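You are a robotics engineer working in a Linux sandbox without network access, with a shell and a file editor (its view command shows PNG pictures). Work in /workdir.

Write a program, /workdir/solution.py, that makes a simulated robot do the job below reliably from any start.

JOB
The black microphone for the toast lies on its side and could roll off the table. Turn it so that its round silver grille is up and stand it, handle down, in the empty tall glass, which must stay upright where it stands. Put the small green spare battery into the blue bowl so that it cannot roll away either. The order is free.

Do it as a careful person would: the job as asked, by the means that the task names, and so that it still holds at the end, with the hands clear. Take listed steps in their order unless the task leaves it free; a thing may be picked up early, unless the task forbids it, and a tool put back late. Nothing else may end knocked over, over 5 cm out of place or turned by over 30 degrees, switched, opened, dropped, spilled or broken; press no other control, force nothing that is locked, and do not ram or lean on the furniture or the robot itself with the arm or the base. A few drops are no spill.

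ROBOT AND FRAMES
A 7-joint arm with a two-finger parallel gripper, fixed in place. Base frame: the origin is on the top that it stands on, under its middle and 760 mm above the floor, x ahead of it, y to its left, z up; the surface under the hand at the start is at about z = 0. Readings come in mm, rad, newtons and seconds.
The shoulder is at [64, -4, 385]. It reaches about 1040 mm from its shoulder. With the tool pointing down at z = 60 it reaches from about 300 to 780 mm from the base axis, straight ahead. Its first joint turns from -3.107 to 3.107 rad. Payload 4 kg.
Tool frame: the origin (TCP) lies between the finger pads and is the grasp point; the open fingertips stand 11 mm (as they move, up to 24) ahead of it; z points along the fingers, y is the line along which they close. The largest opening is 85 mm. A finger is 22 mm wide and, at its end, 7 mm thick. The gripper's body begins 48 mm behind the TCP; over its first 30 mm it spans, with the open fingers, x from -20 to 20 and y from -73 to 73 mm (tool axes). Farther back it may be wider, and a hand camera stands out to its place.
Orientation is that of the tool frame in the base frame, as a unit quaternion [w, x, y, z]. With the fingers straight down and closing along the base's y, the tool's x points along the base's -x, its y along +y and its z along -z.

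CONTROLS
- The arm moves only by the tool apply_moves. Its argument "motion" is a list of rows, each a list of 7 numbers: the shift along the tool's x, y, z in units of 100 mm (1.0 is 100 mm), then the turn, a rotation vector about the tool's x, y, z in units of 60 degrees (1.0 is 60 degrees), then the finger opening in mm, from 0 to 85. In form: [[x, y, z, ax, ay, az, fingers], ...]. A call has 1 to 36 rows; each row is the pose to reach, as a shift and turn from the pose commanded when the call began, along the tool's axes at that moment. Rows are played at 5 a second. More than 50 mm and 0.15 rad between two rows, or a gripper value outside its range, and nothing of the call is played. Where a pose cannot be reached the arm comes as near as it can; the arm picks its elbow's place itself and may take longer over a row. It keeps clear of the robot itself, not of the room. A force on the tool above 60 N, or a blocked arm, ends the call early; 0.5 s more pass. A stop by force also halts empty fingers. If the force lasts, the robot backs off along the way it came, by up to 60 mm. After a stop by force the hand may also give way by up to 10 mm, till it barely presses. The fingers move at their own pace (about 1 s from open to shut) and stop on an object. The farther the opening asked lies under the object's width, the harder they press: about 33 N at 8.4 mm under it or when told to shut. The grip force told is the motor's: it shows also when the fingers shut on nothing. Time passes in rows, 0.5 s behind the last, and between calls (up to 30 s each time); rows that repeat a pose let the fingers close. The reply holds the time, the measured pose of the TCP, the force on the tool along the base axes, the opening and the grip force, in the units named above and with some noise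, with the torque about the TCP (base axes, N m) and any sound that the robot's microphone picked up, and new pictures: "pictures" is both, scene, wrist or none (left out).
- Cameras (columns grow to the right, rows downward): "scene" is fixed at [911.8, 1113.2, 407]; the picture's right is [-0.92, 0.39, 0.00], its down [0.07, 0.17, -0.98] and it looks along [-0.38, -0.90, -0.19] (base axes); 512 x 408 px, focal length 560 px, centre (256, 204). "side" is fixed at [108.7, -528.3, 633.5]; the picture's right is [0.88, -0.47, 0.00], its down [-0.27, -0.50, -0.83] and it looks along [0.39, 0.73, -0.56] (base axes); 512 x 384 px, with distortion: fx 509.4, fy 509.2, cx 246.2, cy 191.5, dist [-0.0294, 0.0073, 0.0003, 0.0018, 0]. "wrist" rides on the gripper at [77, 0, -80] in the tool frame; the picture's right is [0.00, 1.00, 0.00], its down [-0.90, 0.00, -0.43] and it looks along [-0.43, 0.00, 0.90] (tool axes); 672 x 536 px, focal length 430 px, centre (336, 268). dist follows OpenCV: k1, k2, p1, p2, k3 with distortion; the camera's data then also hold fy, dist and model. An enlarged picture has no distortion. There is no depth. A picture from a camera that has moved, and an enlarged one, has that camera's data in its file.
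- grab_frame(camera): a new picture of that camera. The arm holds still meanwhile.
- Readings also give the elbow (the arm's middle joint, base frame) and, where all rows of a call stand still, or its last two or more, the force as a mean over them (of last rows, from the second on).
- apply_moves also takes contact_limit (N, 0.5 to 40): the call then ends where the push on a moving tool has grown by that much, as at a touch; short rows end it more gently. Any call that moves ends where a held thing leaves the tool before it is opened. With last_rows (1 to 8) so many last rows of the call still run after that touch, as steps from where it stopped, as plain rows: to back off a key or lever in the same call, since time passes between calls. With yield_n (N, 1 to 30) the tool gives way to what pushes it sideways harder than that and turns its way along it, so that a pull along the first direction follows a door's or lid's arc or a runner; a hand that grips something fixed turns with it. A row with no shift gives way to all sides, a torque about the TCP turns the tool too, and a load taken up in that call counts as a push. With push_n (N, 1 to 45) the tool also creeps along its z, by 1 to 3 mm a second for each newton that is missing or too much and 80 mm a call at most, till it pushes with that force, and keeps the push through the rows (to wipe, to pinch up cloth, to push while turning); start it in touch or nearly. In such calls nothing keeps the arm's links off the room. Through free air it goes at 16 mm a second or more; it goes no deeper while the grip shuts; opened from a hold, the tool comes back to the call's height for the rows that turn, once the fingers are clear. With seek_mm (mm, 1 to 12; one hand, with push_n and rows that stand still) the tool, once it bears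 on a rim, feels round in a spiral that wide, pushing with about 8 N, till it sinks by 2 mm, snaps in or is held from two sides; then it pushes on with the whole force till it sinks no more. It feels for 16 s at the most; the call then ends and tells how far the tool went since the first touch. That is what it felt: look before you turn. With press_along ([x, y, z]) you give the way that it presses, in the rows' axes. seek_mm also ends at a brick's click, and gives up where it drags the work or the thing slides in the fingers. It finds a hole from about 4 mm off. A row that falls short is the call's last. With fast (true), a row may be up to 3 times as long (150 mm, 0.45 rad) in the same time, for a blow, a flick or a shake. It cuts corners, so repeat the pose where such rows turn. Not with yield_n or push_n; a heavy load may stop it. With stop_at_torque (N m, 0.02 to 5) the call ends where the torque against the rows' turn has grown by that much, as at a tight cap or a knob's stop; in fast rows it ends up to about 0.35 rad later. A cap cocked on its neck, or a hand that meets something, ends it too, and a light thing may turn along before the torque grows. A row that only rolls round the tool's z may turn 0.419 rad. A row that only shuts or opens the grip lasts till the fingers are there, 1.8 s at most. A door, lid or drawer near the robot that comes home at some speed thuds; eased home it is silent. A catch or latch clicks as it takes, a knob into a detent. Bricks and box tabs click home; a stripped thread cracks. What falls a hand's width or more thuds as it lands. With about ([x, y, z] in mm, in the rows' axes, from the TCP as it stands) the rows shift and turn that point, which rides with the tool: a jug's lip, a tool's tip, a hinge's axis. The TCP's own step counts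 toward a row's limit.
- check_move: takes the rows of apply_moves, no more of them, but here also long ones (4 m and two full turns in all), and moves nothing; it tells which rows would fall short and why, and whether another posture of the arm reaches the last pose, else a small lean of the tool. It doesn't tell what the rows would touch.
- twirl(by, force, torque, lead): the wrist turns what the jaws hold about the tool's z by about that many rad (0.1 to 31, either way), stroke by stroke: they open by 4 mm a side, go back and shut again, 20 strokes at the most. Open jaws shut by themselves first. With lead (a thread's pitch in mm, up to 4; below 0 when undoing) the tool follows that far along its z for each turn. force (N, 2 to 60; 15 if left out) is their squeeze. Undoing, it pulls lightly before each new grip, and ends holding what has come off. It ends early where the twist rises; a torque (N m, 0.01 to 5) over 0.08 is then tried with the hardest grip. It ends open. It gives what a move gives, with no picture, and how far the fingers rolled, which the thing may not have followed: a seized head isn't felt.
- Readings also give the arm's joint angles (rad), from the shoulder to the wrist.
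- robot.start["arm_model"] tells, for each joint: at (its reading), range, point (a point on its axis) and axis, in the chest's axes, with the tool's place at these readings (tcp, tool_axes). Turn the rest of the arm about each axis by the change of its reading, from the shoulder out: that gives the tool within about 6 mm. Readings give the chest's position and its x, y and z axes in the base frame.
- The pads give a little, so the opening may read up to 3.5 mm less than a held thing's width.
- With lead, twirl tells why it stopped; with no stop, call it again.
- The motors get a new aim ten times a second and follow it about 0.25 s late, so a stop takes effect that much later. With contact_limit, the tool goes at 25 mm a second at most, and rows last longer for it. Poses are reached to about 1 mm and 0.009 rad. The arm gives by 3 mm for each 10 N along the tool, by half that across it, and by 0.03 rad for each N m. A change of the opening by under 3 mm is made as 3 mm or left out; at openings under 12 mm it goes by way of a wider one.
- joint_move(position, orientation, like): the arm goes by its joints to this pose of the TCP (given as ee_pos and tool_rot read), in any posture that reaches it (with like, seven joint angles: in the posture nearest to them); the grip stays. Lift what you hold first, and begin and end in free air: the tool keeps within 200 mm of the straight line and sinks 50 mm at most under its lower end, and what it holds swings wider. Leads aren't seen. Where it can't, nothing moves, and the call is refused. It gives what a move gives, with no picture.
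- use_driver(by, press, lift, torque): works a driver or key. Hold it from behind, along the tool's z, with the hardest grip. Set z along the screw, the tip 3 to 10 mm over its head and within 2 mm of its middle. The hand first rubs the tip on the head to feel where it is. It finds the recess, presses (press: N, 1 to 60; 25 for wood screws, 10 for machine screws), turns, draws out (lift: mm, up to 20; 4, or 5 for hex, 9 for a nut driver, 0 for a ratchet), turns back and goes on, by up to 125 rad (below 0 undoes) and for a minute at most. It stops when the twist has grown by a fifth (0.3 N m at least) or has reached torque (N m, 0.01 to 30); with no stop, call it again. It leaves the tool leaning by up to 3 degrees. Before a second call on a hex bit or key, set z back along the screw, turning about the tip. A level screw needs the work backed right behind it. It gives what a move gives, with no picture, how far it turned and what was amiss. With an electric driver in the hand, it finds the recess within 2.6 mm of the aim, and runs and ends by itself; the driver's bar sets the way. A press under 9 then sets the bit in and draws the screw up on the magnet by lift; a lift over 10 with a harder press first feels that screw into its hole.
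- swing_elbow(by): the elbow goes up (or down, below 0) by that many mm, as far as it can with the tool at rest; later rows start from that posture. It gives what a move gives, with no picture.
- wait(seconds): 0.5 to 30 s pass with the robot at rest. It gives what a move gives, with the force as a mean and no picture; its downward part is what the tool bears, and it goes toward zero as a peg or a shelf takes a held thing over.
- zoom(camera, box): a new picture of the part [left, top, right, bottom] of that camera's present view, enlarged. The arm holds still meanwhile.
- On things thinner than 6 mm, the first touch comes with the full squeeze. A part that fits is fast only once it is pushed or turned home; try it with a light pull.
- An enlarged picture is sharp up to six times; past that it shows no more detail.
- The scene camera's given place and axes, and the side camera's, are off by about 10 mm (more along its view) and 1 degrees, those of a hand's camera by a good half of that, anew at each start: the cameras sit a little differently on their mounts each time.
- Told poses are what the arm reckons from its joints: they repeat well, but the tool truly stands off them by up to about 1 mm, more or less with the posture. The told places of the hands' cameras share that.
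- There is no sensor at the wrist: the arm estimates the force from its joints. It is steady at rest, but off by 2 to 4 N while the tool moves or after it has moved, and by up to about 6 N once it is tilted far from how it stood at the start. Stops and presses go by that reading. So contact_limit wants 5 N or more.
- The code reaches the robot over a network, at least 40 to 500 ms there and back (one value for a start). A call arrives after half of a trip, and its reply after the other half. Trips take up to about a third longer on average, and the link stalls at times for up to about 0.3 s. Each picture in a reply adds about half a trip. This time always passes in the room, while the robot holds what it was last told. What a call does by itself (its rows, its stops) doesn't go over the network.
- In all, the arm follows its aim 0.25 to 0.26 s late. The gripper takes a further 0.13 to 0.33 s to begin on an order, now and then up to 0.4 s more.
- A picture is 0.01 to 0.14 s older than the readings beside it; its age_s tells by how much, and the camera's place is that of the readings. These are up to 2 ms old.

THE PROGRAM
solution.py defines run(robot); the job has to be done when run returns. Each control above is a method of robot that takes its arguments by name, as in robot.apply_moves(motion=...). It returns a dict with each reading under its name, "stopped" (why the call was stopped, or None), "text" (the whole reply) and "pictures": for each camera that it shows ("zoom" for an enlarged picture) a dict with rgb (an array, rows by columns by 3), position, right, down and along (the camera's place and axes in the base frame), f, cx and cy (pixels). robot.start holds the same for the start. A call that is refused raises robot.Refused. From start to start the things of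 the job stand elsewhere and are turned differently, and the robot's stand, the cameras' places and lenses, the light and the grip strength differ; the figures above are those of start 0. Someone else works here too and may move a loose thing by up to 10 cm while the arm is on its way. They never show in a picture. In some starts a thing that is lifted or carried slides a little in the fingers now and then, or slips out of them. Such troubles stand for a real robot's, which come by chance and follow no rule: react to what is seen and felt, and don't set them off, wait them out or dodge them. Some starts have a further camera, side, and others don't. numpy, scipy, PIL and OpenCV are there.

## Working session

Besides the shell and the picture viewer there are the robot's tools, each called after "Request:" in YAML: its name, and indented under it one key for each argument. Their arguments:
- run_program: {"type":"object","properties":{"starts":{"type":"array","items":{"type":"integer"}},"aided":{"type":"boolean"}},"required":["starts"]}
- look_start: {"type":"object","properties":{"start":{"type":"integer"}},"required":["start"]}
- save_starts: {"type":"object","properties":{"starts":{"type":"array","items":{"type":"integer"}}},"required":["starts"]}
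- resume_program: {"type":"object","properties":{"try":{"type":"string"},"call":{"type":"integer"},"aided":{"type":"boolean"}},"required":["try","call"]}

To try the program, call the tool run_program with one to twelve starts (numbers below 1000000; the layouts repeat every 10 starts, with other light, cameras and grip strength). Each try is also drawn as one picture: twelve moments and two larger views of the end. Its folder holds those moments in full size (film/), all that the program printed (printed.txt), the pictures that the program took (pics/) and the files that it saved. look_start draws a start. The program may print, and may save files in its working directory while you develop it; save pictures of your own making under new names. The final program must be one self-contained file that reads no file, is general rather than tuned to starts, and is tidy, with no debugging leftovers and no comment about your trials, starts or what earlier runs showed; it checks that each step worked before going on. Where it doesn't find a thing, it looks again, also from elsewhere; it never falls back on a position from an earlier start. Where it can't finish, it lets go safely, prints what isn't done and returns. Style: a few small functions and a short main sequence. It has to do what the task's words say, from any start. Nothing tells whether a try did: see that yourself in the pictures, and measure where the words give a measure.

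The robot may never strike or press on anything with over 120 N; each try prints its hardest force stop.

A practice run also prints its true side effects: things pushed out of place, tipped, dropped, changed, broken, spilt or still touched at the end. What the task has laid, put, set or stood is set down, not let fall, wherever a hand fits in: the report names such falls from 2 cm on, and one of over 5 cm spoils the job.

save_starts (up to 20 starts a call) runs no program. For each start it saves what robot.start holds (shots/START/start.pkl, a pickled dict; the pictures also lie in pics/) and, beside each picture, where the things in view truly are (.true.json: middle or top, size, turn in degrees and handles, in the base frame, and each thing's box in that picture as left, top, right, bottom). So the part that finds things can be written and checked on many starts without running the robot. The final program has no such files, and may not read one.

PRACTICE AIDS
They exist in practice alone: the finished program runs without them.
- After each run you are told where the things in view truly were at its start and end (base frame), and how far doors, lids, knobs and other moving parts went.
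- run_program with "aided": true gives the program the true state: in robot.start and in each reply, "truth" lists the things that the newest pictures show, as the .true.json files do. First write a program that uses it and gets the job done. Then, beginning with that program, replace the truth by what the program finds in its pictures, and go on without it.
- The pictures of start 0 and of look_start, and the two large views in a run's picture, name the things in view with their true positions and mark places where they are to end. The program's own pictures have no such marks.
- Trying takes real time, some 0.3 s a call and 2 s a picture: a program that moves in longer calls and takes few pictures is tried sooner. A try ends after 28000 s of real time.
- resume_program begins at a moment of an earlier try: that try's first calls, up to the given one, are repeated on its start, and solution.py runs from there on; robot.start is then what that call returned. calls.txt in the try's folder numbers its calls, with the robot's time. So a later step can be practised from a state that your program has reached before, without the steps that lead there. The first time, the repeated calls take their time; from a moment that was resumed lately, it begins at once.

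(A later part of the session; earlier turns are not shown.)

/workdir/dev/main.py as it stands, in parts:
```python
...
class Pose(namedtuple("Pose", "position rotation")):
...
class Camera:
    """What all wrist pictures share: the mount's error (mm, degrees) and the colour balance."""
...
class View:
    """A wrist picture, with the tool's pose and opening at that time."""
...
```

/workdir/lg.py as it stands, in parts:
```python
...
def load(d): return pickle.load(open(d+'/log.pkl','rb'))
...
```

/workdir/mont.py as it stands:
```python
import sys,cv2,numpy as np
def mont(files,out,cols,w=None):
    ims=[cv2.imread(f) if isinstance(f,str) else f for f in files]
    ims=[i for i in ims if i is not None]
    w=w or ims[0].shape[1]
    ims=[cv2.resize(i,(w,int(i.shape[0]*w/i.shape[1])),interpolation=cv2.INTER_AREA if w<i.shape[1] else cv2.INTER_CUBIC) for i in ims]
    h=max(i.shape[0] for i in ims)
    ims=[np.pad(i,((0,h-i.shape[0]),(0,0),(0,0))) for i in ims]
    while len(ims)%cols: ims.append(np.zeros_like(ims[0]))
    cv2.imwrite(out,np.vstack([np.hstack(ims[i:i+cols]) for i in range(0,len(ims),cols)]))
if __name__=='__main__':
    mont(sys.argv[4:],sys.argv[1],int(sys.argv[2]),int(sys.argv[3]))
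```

```bash
cd /workdir && cut -c1-210 runs/007_start1/dbg.txt
```

```text
1.2 set_grip [314.5, -343.5, 289.9] open 85.2 F [0.0, 0.0, 0.0] q [-0.9  0.4  0.1  1.8 -0.   1.  -2.2] 
   = easiest [0] rated 1.00
8.7 travel<look_from<survey [157.7, 392.5, 455.3] open 85.2 F [2.7, 1.0, -1.1] q [ 1.2 -0.1 -0.1  1.9 -0.   0.9  0. ] 
   look 0 look_from<survey
   = easiest [0] rated 1.00
12.3 travel<look_from<survey [378.6, 248.5, 456.0] open 85.2 F [-1.2, 0.9, -1.3] q [ 0.7 -0.1  0.1  1.9  0.   0.9 -0. ] 
   look 1 look_from<survey
   = easiest [0] rated 1.00
16.0 travel<look_from<survey [464.6, -0.7, 455.2] open 85.2 F [-0.6, 1.0, 0.3] q [ 0.1 -0.1  0.1  1.9  0.   0.9  0. ] 
   look 2 look_from<survey
   = easiest [0] rated 1.00
19.5 travel<look_from<survey [378.5, -249.5, 455.1] open 85.2 F [-1.0, 0.5, -0.1] q [-0.6 -0.1  0.1  1.9  0.   0.9 -0. ] 
   look 3 look_from<survey
   = easiest [0] rated 1.00
23.1 travel<look_from<survey [157.0, -392.2, 455.1] open 85.2 F [0.4, 0.0, -0.1] q [-1.3 -0.1  0.1  1.9  0.   0.9 -0. ] 
   look 4 look_from<survey
   = easiest [0] rated 1.00
29.2 travel<look_from<look_at_rim<find_glass [465.9, -231.5, 337.8] open 85.2 F [-0.4, 0.1, 0.2] q [-0.5  0.3  0.   1.8 -0.   0.8  0. ] 
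   look 5 look_from<look_at_rim<find_glass
   = locate_rim 130 0.50 [ 515.9 -259.5  134.5] 0.0
   = easiest [0] rated 1.00
36.4 travel<look_from<look_at_rim<find_glass [589.4, -229.1, 234.9] open 85.2 F [-0.3, 0.6, 1.3] q [-0.3  0.8 -0.   1.3  0.3  1.1 -1.8] 
   look 6 look_from<look_at_rim<find_glass
   = easiest [0] rated 1.00
48.5 travel<look_from<look_at_rim<find_glass [527.4, -338.3, 234.8] open 85.2 F [2.4, 0.3, -1.1] q [-0.8  0.8 -0.   1.3 -0.3  1.1  1.8] 
   look 7 look_from<look_at_rim<find_glass
   = locate_rim 22 0.50 [ 515.9 -259.6  134.5] 0.0
   = locate_rim 22 0.46 [ 519.7 -264.4  134.5] 0.0
   = locate_rim 22 0.43 [ 512.1 -262.3  134.5] 0.0
   = locate_rim 22 0.00 [ 506.4 -248.5  134.5] 0.0
   = locate_rim 22 0.02 [ 499.2 -273.6  134.5] 0.0
   = locate_rim 22 0.43 [ 512.9 -253.9  134.5] 0.0
   = locate_rim 22 0.44 [ 516.6 -258.9  134.5] 0.0
   = locate_rim 22 0.09 [ 514.9 -278.   134.5] 0.0
   = locate_rim 5 0.53 [ 514.7 -264.1  134.5] 0.0
   = locate_rim 5 0.54 [ 514.4 -263.8  134.5] 0.0
   = locate_rim 5 0.46 [ 514.6 -263.7  134.5] 0.0
   = locate_rim 5 0.00 [ 511.  -264.7  134.5] 0.0
   = locate_rim 5 0.00 [ 473.5 -304.7  134.5] 0.0
   = locate_rim 5 0.45 [ 514.6 -263.3  134.5] 0.0
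   = locate_rim 5 0.45 [ 514.5 -263.6  134.5] 0.0
   = locate_rim 5 0.09 [ 514.7 -267.7  134.5] 0.0
   = calibrate [ 514.5 -263.7  134.5] [ 2.   0.6 -3.9  0.1  0.5 -0.2] true [515.0, -263.0, 11.0]
   = locate bowl 0.15 [-75.2 126.7  60. ] 0.0
   = locate bowl 0.59 [660.4 -19.9  60. ] 0.0
   = locate bowl 0.88 [669.9 -31.9  60. ] 0.0
   = locate bowl 0.72 [663.9 -39.4  60. ] 0.0
   = locate bowl 0.11 [ 356.3 -227.3   60. ] 0.0
   = locate battery 0.13 [-73.1 367.4   9. ] 88.7
   = locate battery 0.14 [ 512.3 -167.2    9. ] 113.4
   = locate battery 0.73 [ 513.9 -185.8    9. ] 71.4
   = locate battery 0.72 [ 515.2 -184.     9. ] 72.2
   = locate battery 0.71 [ 514.9 -182.7    9. ] 71.4
   = locate bowl 0.15 [-75.2 126.7  60. ] 0.0
   = locate bowl 0.59 [660.4 -19.9  60. ] 0.0
   = locate bowl 0.88 [669.9 -31.9  60. ] 0.0
   = locate bowl 0.72 [663.9 -39.4  60. ] 0.0
   = locate bowl 0.11 [ 356.3 -227.3   60. ] 0.0
   = locate microphone 0.47 [ 58.2 180.1  27. ] -0.8
   = locate microphone 0.81 [449.  133.5  27. ] 269.3
   = locate microphone 0.88 [450.6 131.5  27. ] 269.3
   = locate microphone 0.35 [ 381.7 -722.1   27. ] -0.8
   = locate microphone 0.32 [ 421.9 -454.7   27. ] 356.1
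   = easiest [4] rated 1.00
60.0 travel<approach<pick_up<stow_battery [515.0, -181.6, 260.0] open 85.2 F [1.2, -0.6, -0.8] q [-0.3  0.6 -0.   1.6  0.2  1.   1.4] 
62.2 set_grip<approach<pick_up<stow_battery [515.1, -181.6, 260.2] open 36.3 F [1.2, -0.9, -0.6] q [-0.3  0.6 -0.   1.6  0.2  1.   1.4] 
   look 8 look_again<approach<pick_up<stow_battery
   = locate battery 0.78 [ 515.2 -185.8    9. ] 72.2
65.0 move<approach<pick_up<stow_battery [516.3, -182.5, 149.5] open 36.3 F [1.3, -1.1, -1.5] q [-0.2  0.8  0.   1.7  0.3  0.7  1.3] 
   look 9 look_again<approach<pick_up<stow_battery
   = locate battery 0.80 [ 514.5 -186.5    9. ] 71.4
67.4 move<pick_up<stow_battery [516.3, -182.8, 78.5] open 36.3 F [0.5, -0.1, 0.4] q [-0.2  0.9  0.   1.7  0.3  0.6  1.2] 
70.4 move<pick_up<stow_battery [515.6, -182.7, 28.2] open 36.3 F [1.7, 0.1, -0.3] q [-0.2  1.   0.1  1.7  0.3  0.5  1.2] 
72.6 set_grip<pick_up<stow_battery [515.4, -182.0, 28.8] open 14.3 F [-1.3, -0.8, -0.2] q [-0.2  1.   0.1  1.7  0.3  0.5  1.2] 
   TRUE aa battery [ 513. -189.    7.] -> [ 514. -189.   27.] 72.0 4
74.6 move<pick_up<stow_battery [516.1, -182.4, 48.3] open 14.3 F [0.9, 0.0, 0.0] q [-0.2  1.   0.   1.7  0.3  0.5  1.2] 
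   TRUE aa battery [ 514. -189.   27.] -> [ 513. -189.  239.] 72.0 4
77.2 move<rise<pick_up<stow_battery [515.5, -182.7, 260.1] open 14.3 F [0.1, 0.7, -1.0] q [-0.3  0.6 -0.   1.6  0.2  1.   1.4] 
   = easiest [0] rated 1.00
   TRUE aa battery [ 513. -189.  239.] -> [667. -32. 238.] -3.0 12
82.5 travel<lower_into_bowl<stow_battery [669.8, -31.7, 260.2] open 14.3 F [1.1, -0.2, -1.9] q [-0.   0.8  0.   1.  -0.   1.3  0. ] 
   look 10 look_again<lower_into_bowl<stow_battery
   = locate bowl 0.93 [669.2 -31.2  60. ] 0.0
   TRUE aa battery [667. -32. 237.] -> [667. -30.  81.] -3.0 11
85.6 move<lower_into_bowl<stow_battery [669.9, -30.7, 104.3] open 14.3 F [0.4, 1.1, -1.1] q [-0.   1.   0.   1.2 -0.   0.9  0. ] 
   TRUE aa battery [667. -30.  81.] -> [666. -32.  27.] -3.0 12
88.8 move<lower_into_bowl<stow_battery [668.6, -31.8, 50.1] open 13.9 F [1.2, -0.6, -0.2] q [-0.   1.1  0.   1.2 -0.   0.8  0. ] 
   TRUE aa battery [666. -32.  27.] -> [667. -31.  16.] -3.0 10
91.3 move<lower_into_bowl<stow_battery [669.4, -31.3, 38.3] open 13.9 F [0.8, 0.2, -0.2] q [-0.   1.1  0.   1.2 -0.   0.8  0. ] stopped in row 7: the force on the tool changed by as much as was asked; the comma
   TRUE aa battery [667. -31.  16.] -> [667. -28.  11.] -2.0 28
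93.1 set_grip<let_go<stow_battery [669.4, -31.3, 38.4] open 30.1 F [0.8, 0.3, 0.1] q [-0.   1.1  0.   1.2 -0.   0.8  0. ] 
95.9 move<let_go<stow_battery [669.5, -30.6, 168.6] open 30.1 F [1.0, 0.5, -2.1] q [-0.   0.9  0.   1.2 -0.   1.1  0. ] 
97.7 move<rise<stow_battery [669.7, -31.1, 260.5] open 30.1 F [1.3, -1.7, -2.7] q [-0.   0.8  0.   1.  -0.   1.3  0. ] 
   look 11 look_again<stow_battery
   = locate battery 0.64 [669.2 -28.5   9. ] -1.6
   look 12 look_again<stow_battery
   = locate bowl 0.89 [669.2 -31.2  60. ] 0.0
   = locate microphone 0.47 [ 58.2 180.1  27. ] -0.8
   = locate microphone 0.81 [449.  133.5  27. ] 269.3
   = locate microphone 0.88 [450.6 131.5  27. ] 269.3
   = locate microphone 0.35 [ 381.7 -722.1   27. ] -0.8
   = locate microphone 0.32 [ 421.9 -454.7   27. ] 356.1
   = locate bowl 0.15 [-75.2 126.7  60. ] 0.0
   = locate bowl 0.59 [660.4 -19.9  60. ] 0.0
   = locate bowl 0.88 [669.9 -31.9  60. ] 0.0
   = locate bowl 0.72 [663.9 -39.4  60. ] 0.0
   = locate bowl 0.11 [ 356.3 -227.3   60. ] 0.0
   = easiest [0] rated 1.00
111.0 travel<approach<pick_up<stand_microphone [451.6, 200.7, 260.1] open 30.1 F [-0.8, -1.0, 1.8] q [ 0.7  0.7  0.   1.5  0.3  1.3 -2.4] 
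113.2 set_grip<approach<pick_up<stand_microphone [451.6, 200.7, 260.1] open 70.1 F [-0.8, -1.0, 1.8] q [ 0.7  0.7  0.   1.5  0.3  1.3 -2.4] 
   look 13 look_again<approach<pick_up<stand_microphone
   = locate microphone 0.86 [450.7 129.5  27. ] 270.1
116.1 move<approach<pick_up<stand_microphone [450.6, 198.1, 149.7] open 70.1 F [0.8, 0.1, 1.7] q [ 0.8  0.9  0.   1.6  0.4  1.1 -2.5] 
   look 14 look_again<approach<pick_up<stand_microphone
   = locate microphone 0.85 [450.8 130.2  27. ] 270.1
118.7 move<pick_up<stand_microphone [451.0, 201.1, 80.0] open 70.1 F [-0.2, -0.8, 1.3] q [ 0.8  1.   0.1  1.6  0.4  0.9 -2.6] 
121.6 move<pick_up<stand_microphone [450.6, 199.2, 30.4] open 70.1 F [0.2, -0.6, 1.7] q [ 0.8  1.1  0.1  1.6  0.4  0.9 -2.6] 
124.3 set_grip<pick_up<stand_microphone [450.9, 199.2, 30.8] open 35.3 F [0.1, -3.7, 5.4] q [ 0.8  1.1  0.1  1.6  0.4  0.9 -2.6] 
   TRUE microphone [451. 159.  21.] -> [450. 159.  41.] -179.0 87
126.3 move<pick_up<stand_microphone [450.6, 199.3, 50.2] open 35.3 F [-0.1, 0.7, -2.6] q [ 0.8  1.   0.1  1.6  0.4  0.9 -2.6] 
   TRUE microphone [450. 159.  41.] -> [450. 160. 251.] -179.0 87
128.7 move<rise<pick_up<stand_microphone [450.4, 199.8, 261.0] open 35.3 F [-0.2, -0.2, -1.3] q [ 0.7  0.7  0.   1.5  0.3  1.3 -2.4] 
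   = locate bowl 0.15 [-75.2 126.7  60. ] 0.0
   = locate bowl 0.59 [660.4 -19.9  60. ] 0.0
   = locate bowl 0.88 [669.9 -31.9  60. ] 0.0
   = locate bowl 0.72 [663.9 -39.4  60. ] 0.0
   = locate bowl 0.11 [ 356.3 -227.3   60. ] 0.0
   look 15 carry_to_glass<stand_microphone
   = measure_hold 29.9 [126.8   0.   80.3]
   = easiest [0] rated 1.00
   = easiest [0] rated 1.00
   TRUE microphone [451. 160. 251.] -> [ 431. -169.  297.] 151.0 83
133.2 travel<look_from<relocate_rim<carry_to_glass [448.8, -137.9, 308.6] open 34.7 F [1.5, -0.9, -2.3] q [-0.   0.5  0.   1.7  0.5  1.3 -2.3] 
   look 16 look_from<relocate_rim<carry_to_glass<stand_microphone
   = locate_rim 8 0.51 [ 514.9 -264.   134.5] 0.0
   = measure_hold 34.5 [120.7   0.   90.1]
   TRUE microphone [ 431. -169.  297.] -> [ 515. -265.  287.] 159.0 5
140.6 travel<lower_into_glass<stand_microphone [511.9, -269.4, 329.3] open 35.3 F [1.5, 2.7, -5.1] q [-1.   0.8  0.   1.2 -0.8  1.6 -0.9] 
   look 17 lower_into_glass<stand_microphone
   = measure_hold 29.3 [125.3   0.   83.1]
   TRUE microphone [ 515. -264.  287.] -> [ 514. -265.  269.] 159.0 1
142.7 move<lower_into_glass<stand_microphone [509.3, -273.6, 310.4] open 35.3 F [2.0, 1.0, -3.1] q [-1.   0.9 -0.   1.2 -0.9  1.6 -0.8] 
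   look 18 lower_into_glass<stand_microphone
   = measure_hold 29.5 [125.1   0.   83.3]
   TRUE microphone [ 514. -265.  269.] -> [ 514. -265.  254.] 159.0 0
144.9 move<lower_into_glass<stand_microphone [509.2, -273.4, 295.6] open 35.3 F [2.0, 1.2, -3.0] q [-1.   0.9 -0.   1.2 -0.9  1.6 -0.8] 
   TRUE microphone [ 514. -265.  254.] -> [ 514. -264.  134.] 159.0 0
150.7 move<lower_into_glass<stand_microphone [509.1, -272.5, 175.8] open 35.3 F [0.7, -0.1, -3.8] q [-1.   1.1 -0.   1.3 -0.9  1.5 -0.6] 
   look 19 lower_into_glass<stand_microphone
   TRUE microphone [ 514. -264.  134.] -> [ 514. -266.  120.] 159.0 0
154.4 move<lower_into_glass<stand_microphone [509.5, -273.7, 161.8] open 35.3 F [1.5, 1.0, -0.5] q [-1.   1.2 -0.   1.2 -0.9  1.5 -0.6] stopped in row 11: the force on the tool changed by as much as was asked; 
   look 20 lower_into_glass<stand_microphone
157.3 set_grip<let_go<stand_microphone [509.6, -273.6, 161.6] open 84.9 F [1.8, -0.2, -1.0] q [-1.   1.2 -0.   1.3 -0.9  1.5 -0.6] 
160.2 move<let_go<stand_microphone [452.0, -371.9, 225.8] open 84.9 F [1.8, 1.6, -0.8] q [-1.2  1.2  0.   1.  -0.8  1.8 -0.8] 
161.6 move<stand_microphone [458.5, -361.8, 234.8] open 84.9 F [1.5, 0.3, -2.0] q [-1.1  1.1  0.   1.  -0.8  1.7 -0.8] 
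   look 21 stand_microphone<<module>
   = stands_in_glass True
164.3 move<rise<stand_microphone [459.0, -361.1, 331.0] open 84.9 F [0.9, 0.3, -2.6] q [-1.1  1.   0.   1.  -0.8  1.8 -0.9] 
```

View /workdir/runs/007_start1/film.png

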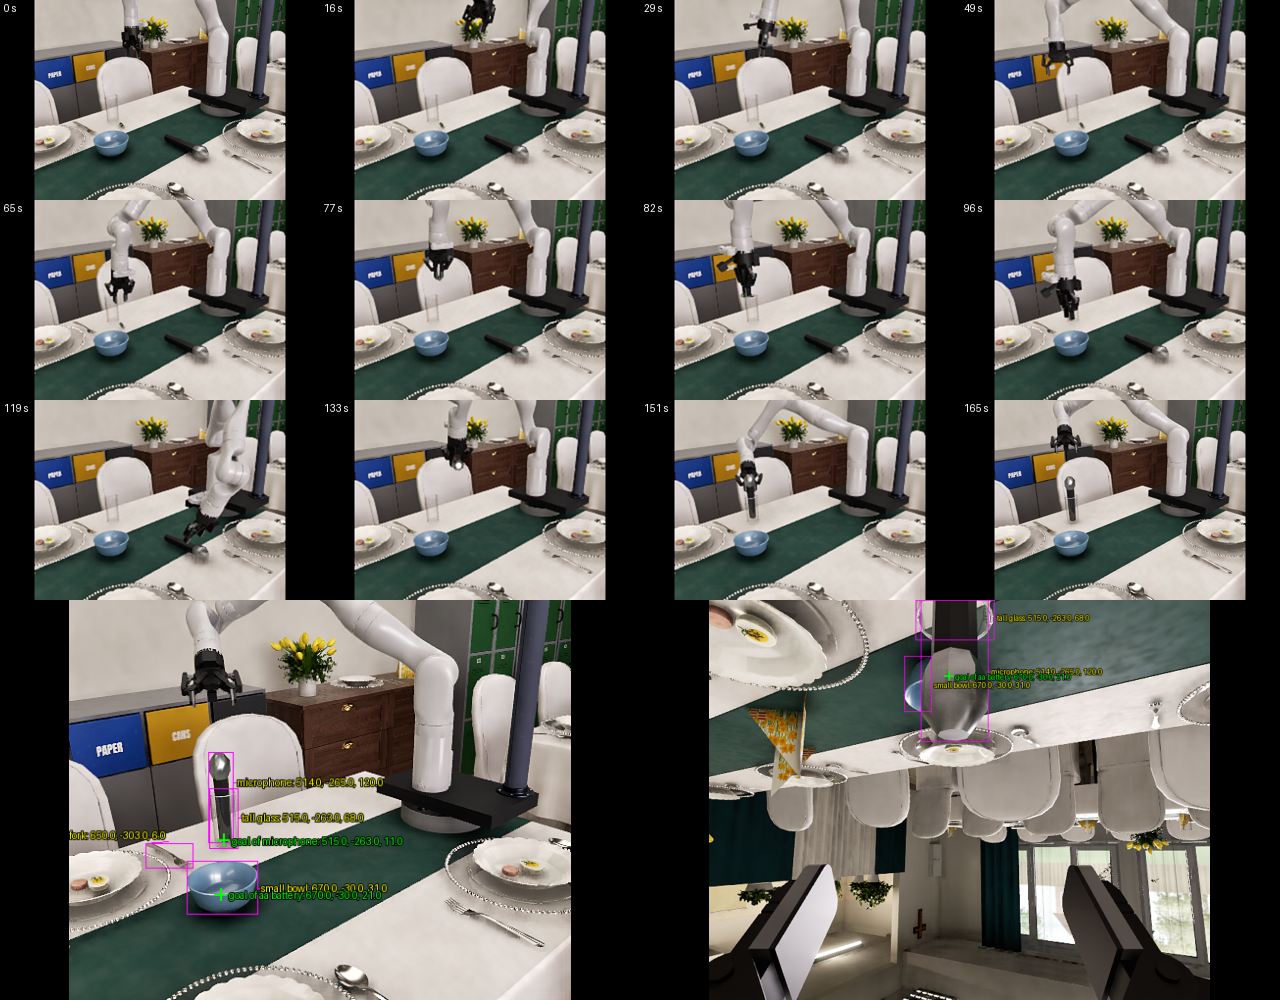

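Request:
run_program:
  starts: [22,23,24,25,26,27,28,29,30,31,34,35]
  aided: true

```text
start 22: the program ran to its end; ended at 334 s after 120 calls; force stops 0; side effects: none; picture: runs/008_start22/film.png
truly, at the start (base frame, mm): microphone middle [171.0, 396.0, 21.0], turned -135.0 degrees; glass top [321.0, 174.0, 11.0], turned 18.0 degrees; aa battery middle [225.0, 182.0, 7.0], turned -106.0 degrees; small bowl middle [460.0, 417.0, 31.0], turned -45.0 degrees; tall glass middle [321.0, 174.0, 68.0], turned 18.0 degrees; fork middle [639.0, 210.0, 6.0], turned 138.0 degrees
truly, at the end (base frame, mm): microphone middle [321.0, 172.0, 120.0], turned -137.0 degrees; glass top [321.0, 174.0, 11.0], turned 18.0 degrees; aa battery middle [225.0, 182.0, 7.0], turned -106.0 degrees; small bowl middle [460.0, 417.0, 31.0], turned -45.0 degrees; tall glass middle [321.0, 174.0, 68.0], turned 18.0 degrees; fork middle [639.0, 210.0, 6.0], turned 138.0 degrees
Setback: there is no room for the hand.
Setback: there is no room for the hand.
Setback: there is no room for the hand.
Setback: there is no room for the hand.
NOT DONE: battery into the bowl.
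Done: microphone into the glass.

start 23: the program ran to its end; ended at 156 s after 64 calls; force stops 0; side effects: none; picture: runs/008_start23/film.png
truly, at the start (base frame, mm): microphone middle [401.0, 159.0, 21.0], turned 180.0 degrees; glass top [398.0, -287.0, 11.0], turned 105.0 degrees; aa battery middle [513.0, 195.0, 7.0], turned 35.0 degrees; small bowl middle [620.0, -30.0, 31.0], turned -90.0 degrees; tall glass middle [398.0, -287.0, 68.0], turned 105.0 degrees; fork middle [600.0, -303.0, 6.0], turned 93.0 degrees; boiled egg half middle [780.0, -252.0, 17.0], turned -111.0 degrees; soup plate middle [800.0, -263.0, 24.0], turned 98.0 degrees
truly, at the end (base frame, mm): microphone middle [397.0, -290.0, 120.0], turned 149.0 degrees; glass top [398.0, -287.0, 11.0], turned 104.0 degrees; aa battery middle [615.0, -37.0, 11.0], turned -3.0 degrees; small bowl middle [620.0, -30.0, 31.0], turned -90.0 degrees; tall glass middle [398.0, -287.0, 68.0], turned 104.0 degrees; fork middle [600.0, -303.0, 6.0], turned 93.0 degrees
Done: battery into the bowl.
Done: microphone into the glass.

start 24: the program ran to its end; ended at 178 s after 84 calls; force stops 0; side effects: none; picture: runs/008_start24/film.png
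truly, at the start (base frame, mm): microphone middle [451.0, 159.0, 21.0], turned 180.0 degrees; glass top [567.0, -352.0, 11.0], turned 101.0 degrees; aa battery middle [424.0, -275.0, 7.0], turned -108.0 degrees; small bowl middle [670.0, -30.0, 31.0], turned -90.0 degrees; soup spoon middle [653.0, 370.0, 7.0], turned -90.0 degrees; fork middle [351.0, 369.0, 6.0], turned -88.0 degrees
truly, at the end (base frame, mm): microphone middle [561.0, -352.0, 120.0], turned 139.0 degrees; glass top [567.0, -352.0, 11.0], turned 101.0 degrees; aa battery middle [676.0, -39.0, 11.0], turned 177.0 degrees; small bowl middle [670.0, -30.0, 31.0], turned -90.0 degrees; tall glass middle [567.0, -352.0, 68.0], turned 101.0 degrees; fork middle [650.0, -303.0, 6.0], turned 93.0 degrees
Done: battery into the bowl.
Done: microphone into the glass.

start 25: the program ran to its end; ended at 138 s after 64 calls; force stops 0; side effects: none; picture: runs/008_start25/film.png
truly, at the start (base frame, mm): microphone middle [451.0, 159.0, 21.0], turned 180.0 degrees; glass top [480.0, -303.0, 11.0], turned -105.0 degrees; aa battery middle [449.0, -99.0, 7.0], turned -97.0 degrees; small bowl middle [670.0, -30.0, 31.0], turned -90.0 degrees; tall glass middle [480.0, -303.0, 68.0], turned -105.0 degrees; fork middle [650.0, -303.0, 6.0], turned 93.0 degrees
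truly, at the end (base frame, mm): microphone middle [474.0, -310.0, 120.0], turned 153.0 degrees; glass top [479.0, -304.0, 11.0], turned -104.0 degrees; aa battery middle [676.0, -38.0, 11.0], turned 177.0 degrees; small bowl middle [670.0, -30.0, 31.0], turned -90.0 degrees; tall glass middle [479.0, -304.0, 68.0], turned -104.0 degrees; fork middle [650.0, -303.0, 6.0], turned 93.0 degrees
Done: battery into the bowl.
Done: microphone into the glass.

start 26: the program ran to its end; ended at 146 s after 64 calls; force stops 0; side effects: none; picture: runs/008_start26/film.png
truly, at the start (base frame, mm): microphone middle [431.0, -206.0, 21.0], turned 135.0 degrees; glass top [131.0, -209.0, 11.0], turned -16.0 degrees; aa battery middle [159.0, -543.0, 7.0], turned 102.0 degrees; small bowl middle [453.0, -495.0, 31.0], turned -135.0 degrees; tall glass middle [131.0, -209.0, 68.0], turned -16.0 degrees
truly, at the end (base frame, mm): microphone middle [132.0, -208.0, 120.0], turned 117.0 degrees; glass top [131.0, -209.0, 11.0], turned -16.0 degrees; aa battery middle [451.0, -505.0, 11.0], turned 128.0 degrees; small bowl middle [453.0, -495.0, 31.0], turned -135.0 degrees; tall glass middle [131.0, -209.0, 68.0], turned -16.0 degrees
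Done: battery into the bowl.
Done: microphone into the glass.

start 27: the program ran to its end; ended at 141 s after 64 calls; force stops 0; side effects: none; picture: runs/008_start27/film.png
truly, at the start (base frame, mm): microphone middle [431.0, -206.0, 21.0], turned 135.0 degrees; glass top [65.0, -255.0, 11.0], turned 82.0 degrees; aa battery middle [288.0, -536.0, 7.0], turned 62.0 degrees; small bowl middle [453.0, -495.0, 31.0], turned -135.0 degrees; fork middle [246.0, -674.0, 6.0], turned 48.0 degrees; tall glass middle [65.0, -255.0, 68.0], turned 82.0 degrees; boiled egg half middle [409.0, -766.0, 17.0], turned -156.0 degrees
truly, at the end (base frame, mm): microphone middle [64.0, -255.0, 120.0], turned 100.0 degrees; glass top [65.0, -255.0, 11.0], turned 82.0 degrees; aa battery middle [456.0, -486.0, 11.0], turned -52.0 degrees; small bowl middle [453.0, -495.0, 31.0], turned -135.0 degrees; tall glass middle [65.0, -255.0, 68.0], turned 82.0 degrees
Done: battery into the bowl.
Done: microphone into the glass.

start 28: the program ran to its end; ended at 157 s after 64 calls; force stops 0; side effects: none; picture: runs/008_start28/film.png
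truly, at the start (base frame, mm): microphone middle [401.0, 159.0, 21.0], turned 180.0 degrees; glass top [274.0, -146.0, 11.0], turned 45.0 degrees; aa battery middle [466.0, -268.0, 7.0], turned 25.0 degrees; small bowl middle [620.0, -30.0, 31.0], turned -90.0 degrees; tall glass middle [274.0, -146.0, 68.0], turned 45.0 degrees; fork middle [600.0, -303.0, 6.0], turned 93.0 degrees
truly, at the end (base frame, mm): microphone middle [275.0, -144.0, 120.0], turned 155.0 degrees; glass top [274.0, -146.0, 11.0], turned 45.0 degrees; aa battery middle [618.0, -38.0, 11.0], turned -3.0 degrees; small bowl middle [620.0, -30.0, 31.0], turned -90.0 degrees; tall glass middle [274.0, -146.0, 68.0], turned 45.0 degrees
Done: battery into the bowl.
Done: microphone into the glass.

start 29: the program ran to its end; ended at 147 s after 64 calls; force stops 0; side effects: none; picture: runs/008_start29/film.png
truly, at the start (base frame, mm): microphone middle [401.0, 209.0, 21.0], turned 180.0 degrees; glass top [471.0, -136.0, 11.0], turned 145.0 degrees; aa battery middle [461.0, 153.0, 7.0], turned -99.0 degrees; small bowl middle [620.0, 20.0, 31.0], turned -90.0 degrees; tall glass middle [471.0, -136.0, 68.0], turned 145.0 degrees; fork middle [600.0, -253.0, 6.0], turned 93.0 degrees
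truly, at the end (base frame, mm): microphone middle [472.0, -134.0, 120.0], turned 171.0 degrees; glass top [471.0, -136.0, 11.0], turned 145.0 degrees; aa battery middle [626.0, 19.0, 11.0], turned 92.0 degrees; small bowl middle [620.0, 19.0, 31.0], turned -90.0 degrees; tall glass middle [471.0, -136.0, 68.0], turned 145.0 degrees; fork middle [600.0, -253.0, 6.0], turned 93.0 degrees
Done: battery into the bowl.
Done: microphone into the glass.

start 30: the program ran to its end; ended at 137 s after 64 calls; force stops 0; side effects: none; picture: runs/008_start30/film.png
truly, at the start (base frame, mm): microphone middle [451.0, 209.0, 21.0], turned 180.0 degrees; glass top [341.0, 37.0, 11.0], turned -157.0 degrees; aa battery middle [547.0, -169.0, 7.0], turned 82.0 degrees; small bowl middle [670.0, 20.0, 31.0], turned -90.0 degrees; tall glass middle [341.0, 37.0, 68.0], turned -157.0 degrees; fork middle [650.0, -253.0, 6.0], turned 93.0 degrees
truly, at the end (base frame, mm): microphone middle [341.0, 34.0, 120.0], turned -163.0 degrees; glass top [341.0, 37.0, 11.0], turned -157.0 degrees; aa battery middle [667.0, 12.0, 11.0], turned 2.0 degrees; small bowl middle [670.0, 20.0, 31.0], turned -90.0 degrees; tall glass middle [341.0, 37.0, 68.0], turned -157.0 degrees
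Done: battery into the bowl.
Done: microphone into the glass.

start 31: the program ran to its end; ended at 137 s after 64 calls; force stops 0; side effects: none; picture: runs/008_start31/film.png
truly, at the start (base frame, mm): microphone middle [451.0, 159.0, 21.0], turned 180.0 degrees; glass top [515.0, -263.0, 11.0], turned 82.0 degrees; aa battery middle [514.0, -189.0, 7.0], turned 72.0 degrees; small bowl middle [670.0, -30.0, 31.0], turned -90.0 degrees; fork middle [351.0, 369.0, 6.0], turned -88.0 degrees; soup spoon middle [653.0, 370.0, 7.0], turned -90.0 degrees; sausage slice middle [165.0, 297.0, 13.0], turned -90.0 degrees; soup plate middle [148.0, 321.0, 24.0], turned -1.0 degrees; glass charger plate middle [150.0, 320.0, 10.0], turned 96.0 degrees; boiled egg half middle [129.0, 323.0, 17.0], turned -98.0 degrees
truly, at the end (base frame, mm): microphone middle [513.0, -265.0, 120.0], turned 159.0 degrees; glass top [515.0, -263.0, 11.0], turned 82.0 degrees; aa battery middle [666.0, -24.0, 11.0], turned -3.0 degrees; small bowl middle [670.0, -30.0, 31.0], turned -90.0 degrees; tall glass middle [515.0, -263.0, 68.0], turned 82.0 degrees; fork middle [650.0, -303.0, 6.0], turned 93.0 degrees
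Done: battery into the bowl.
Done: microphone into the glass.

start 34: the program ran to its end; ended at 202 s after 94 calls; force stops 0; side effects: none; picture: runs/008_start34/film.png
truly, at the start (base frame, mm): microphone middle [451.0, 159.0, 21.0], turned 180.0 degrees; glass top [567.0, -352.0, 11.0], turned 101.0 degrees; aa battery middle [424.0, -275.0, 7.0], turned -108.0 degrees; small bowl middle [670.0, -30.0, 31.0], turned -90.0 degrees; tall glass middle [567.0, -352.0, 68.0], turned 101.0 degrees
truly, at the end (base frame, mm): microphone middle [566.0, -350.0, 120.0], turned 139.0 degrees; glass top [567.0, -352.0, 11.0], turned 101.0 degrees; aa battery middle [678.0, -26.0, 11.0], turned 177.0 degrees; small bowl middle [670.0, -30.0, 31.0], turned -90.0 degrees; tall glass middle [567.0, -352.0, 68.0], turned 101.0 degrees; fork middle [650.0, -303.0, 6.0], turned 93.0 degrees
Done: battery into the bowl.
Done: microphone into the glass.

start 35: the program ran to its end; ended at 133 s after 64 calls; force stops 0; side effects: none; picture: runs/008_start35/film.png
truly, at the start (base frame, mm): microphone middle [451.0, 159.0, 21.0], turned 180.0 degrees; glass top [480.0, -303.0, 11.0], turned -105.0 degrees; aa battery middle [449.0, -99.0, 7.0], turned -97.0 degrees; small bowl middle [670.0, -30.0, 31.0], turned -90.0 degrees; tall glass middle [480.0, -303.0, 68.0], turned -105.0 degrees; fork middle [650.0, -303.0, 6.0], turned 93.0 degrees
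truly, at the end (base frame, mm): microphone middle [475.0, -309.0, 120.0], turned 153.0 degrees; glass top [480.0, -303.0, 11.0], turned -105.0 degrees; aa battery middle [676.0, -39.0, 11.0], turned 177.0 degrees; small bowl middle [670.0, -30.0, 31.0], turned -90.0 degrees; tall glass middle [480.0, -303.0, 68.0], turned -105.0 degrees; fork middle [650.0, -303.0, 6.0], turned 93.0 degrees
Done: battery into the bowl.
Done: microphone into the glass.
```

```bash
cd /workdir && for s in 25 35 24; do echo == $s; grep -E "calibrate|measure_hold|locate_rim (8|130)|TRUE micro|TRUE tall|lower_into_glass" runs/008_start$s/dbg.txt | cut -c1-170; done; grep -E "^bat|^jm|like" runs/006_start2/dbg.txt | cut -c1-200 | sed -n 15,24p; cat > dev/d2.py <<'EOF'
import pickle,glob,sys,numpy as np,cv2
sys.path.insert(0,'/workdir'); sys.path.insert(0,'/workdir/dev')
from mont import mont
import main as S
np.set_printoptions(precision=2,suppress=True,linewidth=220)
def logs(pat):
    for d in sorted(glob.glob('/workdir/runs/'+pat)):
        try: L=pickle.load(open(d+'/log2.pkl','rb'))
        except FileNotFoundError: continue
        for e in L:
            c=S.Camera(); c.mount=e['mount']; c.gain=e['gain']
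            e['view']=S.View(e['picture'],c,S.Pose(*e['tool']),e['opening'])
        yield d.split('/')[-1],L
if __name__=='__main__':
    out=[]
    for pat in sys.argv[3].split(','):
      for n,L in logs(pat):
        for k in sys.argv[4:]:
            try: idx=[int(k)%len(L)]
            except ValueError: idx=[i for i,e in enumerate(L) if k in e['tag']]
            for i in idx:
                im=L[i]['picture']['rgb'][...,::-1].copy(); cv2.putText(im,n[4:]+' %d'%i,(5,25),0,.8,(0,0,255),2); out.append(im)
    mont(out,'/workdir/v/a.png',int(sys.argv[1]),int(sys.argv[2]))
EOF
python3 dev/d2.py 6 330 008_start2[3-8] -7 -6 -5 -3 -2 -1
```

```text
== 25
   = locate_rim 130 0.50 [ 471.9 -310.2  134.5] 0.0
   = calibrate [ 480.6 -303.8  134.5] [-7.6 -0.1 -8.6  0.2 -0.5 -0.2] true [480.0, -303.0, 11.0]
   TRUE microphone [451. 159.  21.] -> [451. 158.  41.] -180.0 87
   TRUE microphone [451. 158.  41.] -> [451. 159. 252.] -180.0 87
   = measure_hold 30.3 [125.8  -0.   82.2]
   TRUE microphone [451. 159. 252.] -> [ 404. -204.  300.] 144.0 87
   = locate_rim 8 0.51 [ 478.4 -303.7  134.5] 0.0
   = measure_hold 29.7 [125.9   0.   81.9]
   TRUE microphone [ 404. -204.  300.] -> [ 478. -304.  289.] 153.0 1
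119.9 travel<lower_into_glass<stand_microphone [473.3, -310.2, 329.6] open 34.9 F [-2.5, 2.4, -4.4] q [-1.3  0.9 -0.3  1.3 -0.7  1.5 -1. ] 
   look 17 lower_into_glass<stand_microphone
   = measure_hold 29.7 [121.9   0.   88.9]
   TRUE microphone [ 478. -304.  289.] -> [ 473. -311.  270.] 153.0 2
121.0 move<lower_into_glass<stand_microphone [468.6, -317.7, 309.6] open 34.9 F [-1.6, -0.8, -3.7] q [-1.3  0.9 -0.3  1.3 -0.7  1.5 -0.9] 
   look 18 lower_into_glass<stand_microphone
   = measure_hold 30.1 [121.4   0.   89.7]
   TRUE microphone [ 474. -311.  269.] -> [ 473. -310.  256.] 153.0 1
122.1 move<lower_into_glass<stand_microphone [468.5, -317.0, 295.9] open 34.9 F [-2.3, 0.7, -3.7] q [-1.3  1.  -0.3  1.3 -0.7  1.5 -0.9] 
   TRUE microphone [ 473. -310.  256.] -> [ 473. -311.  136.] 153.0 1
127.5 move<lower_into_glass<stand_microphone [469.1, -317.4, 175.8] open 34.9 F [-0.8, 1.1, -1.2] q [-1.3  1.2 -0.3  1.3 -0.7  1.4 -0.8] 
   look 19 lower_into_glass<stand_microphone
   TRUE microphone [ 473. -311.  136.] -> [ 473. -311.  120.] 153.0 1
130.7 move<lower_into_glass<stand_microphone [468.9, -317.5, 160.7] open 34.9 F [-1.2, 2.7, -0.1] q [-1.3  1.2 -0.3  1.3 -0.7  1.3 -0.7] stopped in row 12: the force on t
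   look 20 lower_into_glass<stand_microphone
== 35
   = locate_rim 130 0.61 [ 480.6 -305.   134.5] 0.0
   = calibrate [ 480.7 -303.8  134.5] [ 1.3  0.5  1.   0.1 -0.4 -0.3] true [480.0, -303.0, 11.0]
   TRUE microphone [450. 159.  21.] -> [450. 159.  41.] 179.0 87
   TRUE microphone [450. 159.  41.] -> [450. 158. 251.] 179.0 87
   = measure_hold 30.5 [125.2  -0.   83. ]
   TRUE microphone [450. 158. 251.] -> [ 405. -204.  300.] 145.0 87
   = locate_rim 8 0.54 [ 479.1 -303.6  134.5] 0.0
   = measure_hold 30.5 [125.2  -0.   83.1]
   TRUE microphone [ 405. -204.  300.] -> [ 480. -303.  286.] 153.0 3
116.6 travel<lower_into_glass<stand_microphone [474.2, -310.2, 329.1] open 35.2 F [1.5, -0.4, -0.2] q [-1.3  0.9 -0.3  1.3 -0.7  1.5 -1. ] 
   look 17 lower_into_glass<stand_microphone
   = measure_hold 26.6 [126.5   0.   81.4]
   TRUE microphone [ 480. -303.  285.] -> [ 476. -307.  267.] 153.0 0
117.8 move<lower_into_glass<stand_microphone [469.7, -316.3, 309.5] open 35.2 F [1.3, -1.3, -0.8] q [-1.3  1.  -0.3  1.2 -0.7  1.5 -0.9] 
   look 18 lower_into_glass<stand_microphone
   = measure_hold 26.7 [126.6   0.   81.3]
   TRUE microphone [ 476. -307.  267.] -> [ 477. -307.  254.] 153.0 1
118.7 move<lower_into_glass<stand_microphone [469.7, -316.4, 296.4] open 35.2 F [0.8, -1.4, 0.6] q [-1.3  1.  -0.3  1.3 -0.7  1.5 -0.9] 
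   TRUE microphone [ 477. -307.  254.] -> [ 478. -305.  129.] 153.0 3
124.1 move<lower_into_glass<stand_microphone [469.3, -316.2, 174.9] open 35.2 F [1.1, -0.9, 0.6] q [-1.3  1.2 -0.3  1.2 -0.7  1.4 -0.7] 
   look 19 lower_into_glass<stand_microphone
   TRUE microphone [ 478. -305.  129.] -> [ 479. -306.  121.] 153.0 3
126.4 move<lower_into_glass<stand_microphone [470.4, -316.8, 166.1] open 35.2 F [1.8, -0.8, 3.0] q [-1.3  1.2 -0.3  1.2 -0.7  1.4 -0.7] stopped in row 8: the force on the
   look 20 lower_into_glass<stand_microphone
   TRUE microphone [ 479. -306.  121.] -> [ 475. -309.  120.] 153.0 0
== 24
   = locate_rim 130 0.29 [444.7 238.4 134.5] 0.0
   = locate_rim 130 0.31 [426.1 244.2 134.5] 0.0
   = locate_rim 130 0.30 [452.9 214.2 134.5] 0.0
   = locate_rim 130 0.33 [140.1 339.8 134.5] 0.0
   = locate_rim 130 0.46 [ 562.9 -346.9  134.5] 0.0
   = calibrate [ 567.9 -352.2  134.5] [  1.7  -2.8 -12.6   0.4   0.2  -0.4] true [567.0, -352.0, 11.0]
   TRUE microphone [451. 159.  21.] -> [450. 159.  42.] -180.0 87
   TRUE microphone [450. 159.  42.] -> [450. 160. 250.] -180.0 87
   = measure_hold 30.7 [124.9   0.   83.6]
   TRUE microphone [450. 160. 251.] -> [ 518. -238.  300.] 130.0 87
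   = locate_rim 8 0.57 [ 565.  -350.   134.5] 0.0
   = measure_hold 30.6 [124.7   0.   84. ]
   TRUE microphone [ 518. -238.  300.] -> [ 564. -351.  288.] 139.0 0
160.2 travel<lower_into_glass<stand_microphone [558.6, -355.6, 329.1] open 34.9 F [1.1, 1.0, -1.8] q [-1.1  0.9 -0.   1.2 -1.   1.5 -1. ] 
   look 27 lower_into_glass<stand_microphone
   = measure_hold 30.4 [122.4   0.   87.9]
   TRUE microphone [ 564. -351.  288.] -> [ 559. -354.  269.] 139.0 1
161.4 move<lower_into_glass<stand_microphone [553.8, -359.1, 309.8] open 34.9 F [1.0, 0.2, -0.9] q [-1.1  0.9 -0.   1.2 -1.   1.4 -1. ] 
   look 28 lower_into_glass<stand_microphone
   = measure_hold 29.9 [122.7   0.   87.5]
   TRUE microphone [ 559. -354.  269.] -> [ 560. -354.  256.] 139.0 1
162.5 move<lower_into_glass<stand_microphone [554.0, -359.3, 297.0] open 34.9 F [2.7, -0.4, -0.9] q [-1.1  1.  -0.   1.2 -1.   1.4 -1. ] 
   TRUE microphone [ 560. -354.  256.] -> [ 560. -353.  135.] 139.0 1
167.9 move<lower_into_glass<stand_microphone [554.5, -358.9, 175.5] open 34.9 F [3.5, -1.3, -0.7] q [-1.1  1.2 -0.   1.2 -1.   1.3 -0.8] 
   look 29 lower_into_glass<stand_microphone
   TRUE microphone [ 560. -353.  135.] -> [ 559. -354.  120.] 139.0 1
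170.9 move<lower_into_glass<stand_microphone [553.9, -359.5, 161.1] open 34.9 F [0.5, -0.4, 1.9] q [-1.1  1.2 -0.   1.2 -1.   1.3 -0.8] stopped in row 11: the force on th
   look 30 lower_into_glass<stand_microphone
   TRUE microphone [ 559. -354.  120.] -> [ 560. -352.  120.] 139.0 0
  like 0.49 [ 0.2   0.44 -0.    2.04 -0.37  0.76  2.07]
jm 40.5 [-0.1 -0.1  0.1] [0.194, 0.433, 0.0, 2.042, -0.377, 0.759, 2.082] None
  like 0.11 [ 0.83  0.24 -0.    2.42  0.    0.49 -2.68]
jm 55.3 [0.2 0.3 0.4] [0.883, 0.234, 0.066, 2.417, -0.037, 0.492, -2.634] None
batnear t 57.3 err [ 0.5 -0.5 -0.8] 0.004 F [0.6, 0.0, -0.8] M [0.12, 0.08, -0.03] open 36.3 0.0 q [0.819, 0.731, -0.01, 2.527, -0.061, -0.12, -2.618] None
batat t 60.1 err [-0.1 -0.6  0.6] 0.004 F [0.3, -0.6, -0.1] M [0.01, -0.17, 0.15] open 36.3 0.1 q [0.827, 0.923, 0.002, 2.506, 0.014, -0.284, -2.688] None
batshut t 62.0 F [0.4, -0.6, -0.1] M [0.02, -0.17, 0.16] open 14.1 20.8 None
batlift t 64.3 err [-0.1  0.6  0. ] 0.003 F [-0.3, 0.9, -2.8] M [-0.25, -0.2, -0.09] open 14.1 21.2 q [0.873, 0.169, 0.049, 2.388, -0.012, 0.583, -2.665] None
  like 0.5 [ 0.81  0.76 -0.    1.42 -0.    0.96 -0.  ]
jm 73.0 [-0.1  0.4  0. ] [0.798, 0.761, -0.016, 1.422, 0.016, 0.96, -0.009] None
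```

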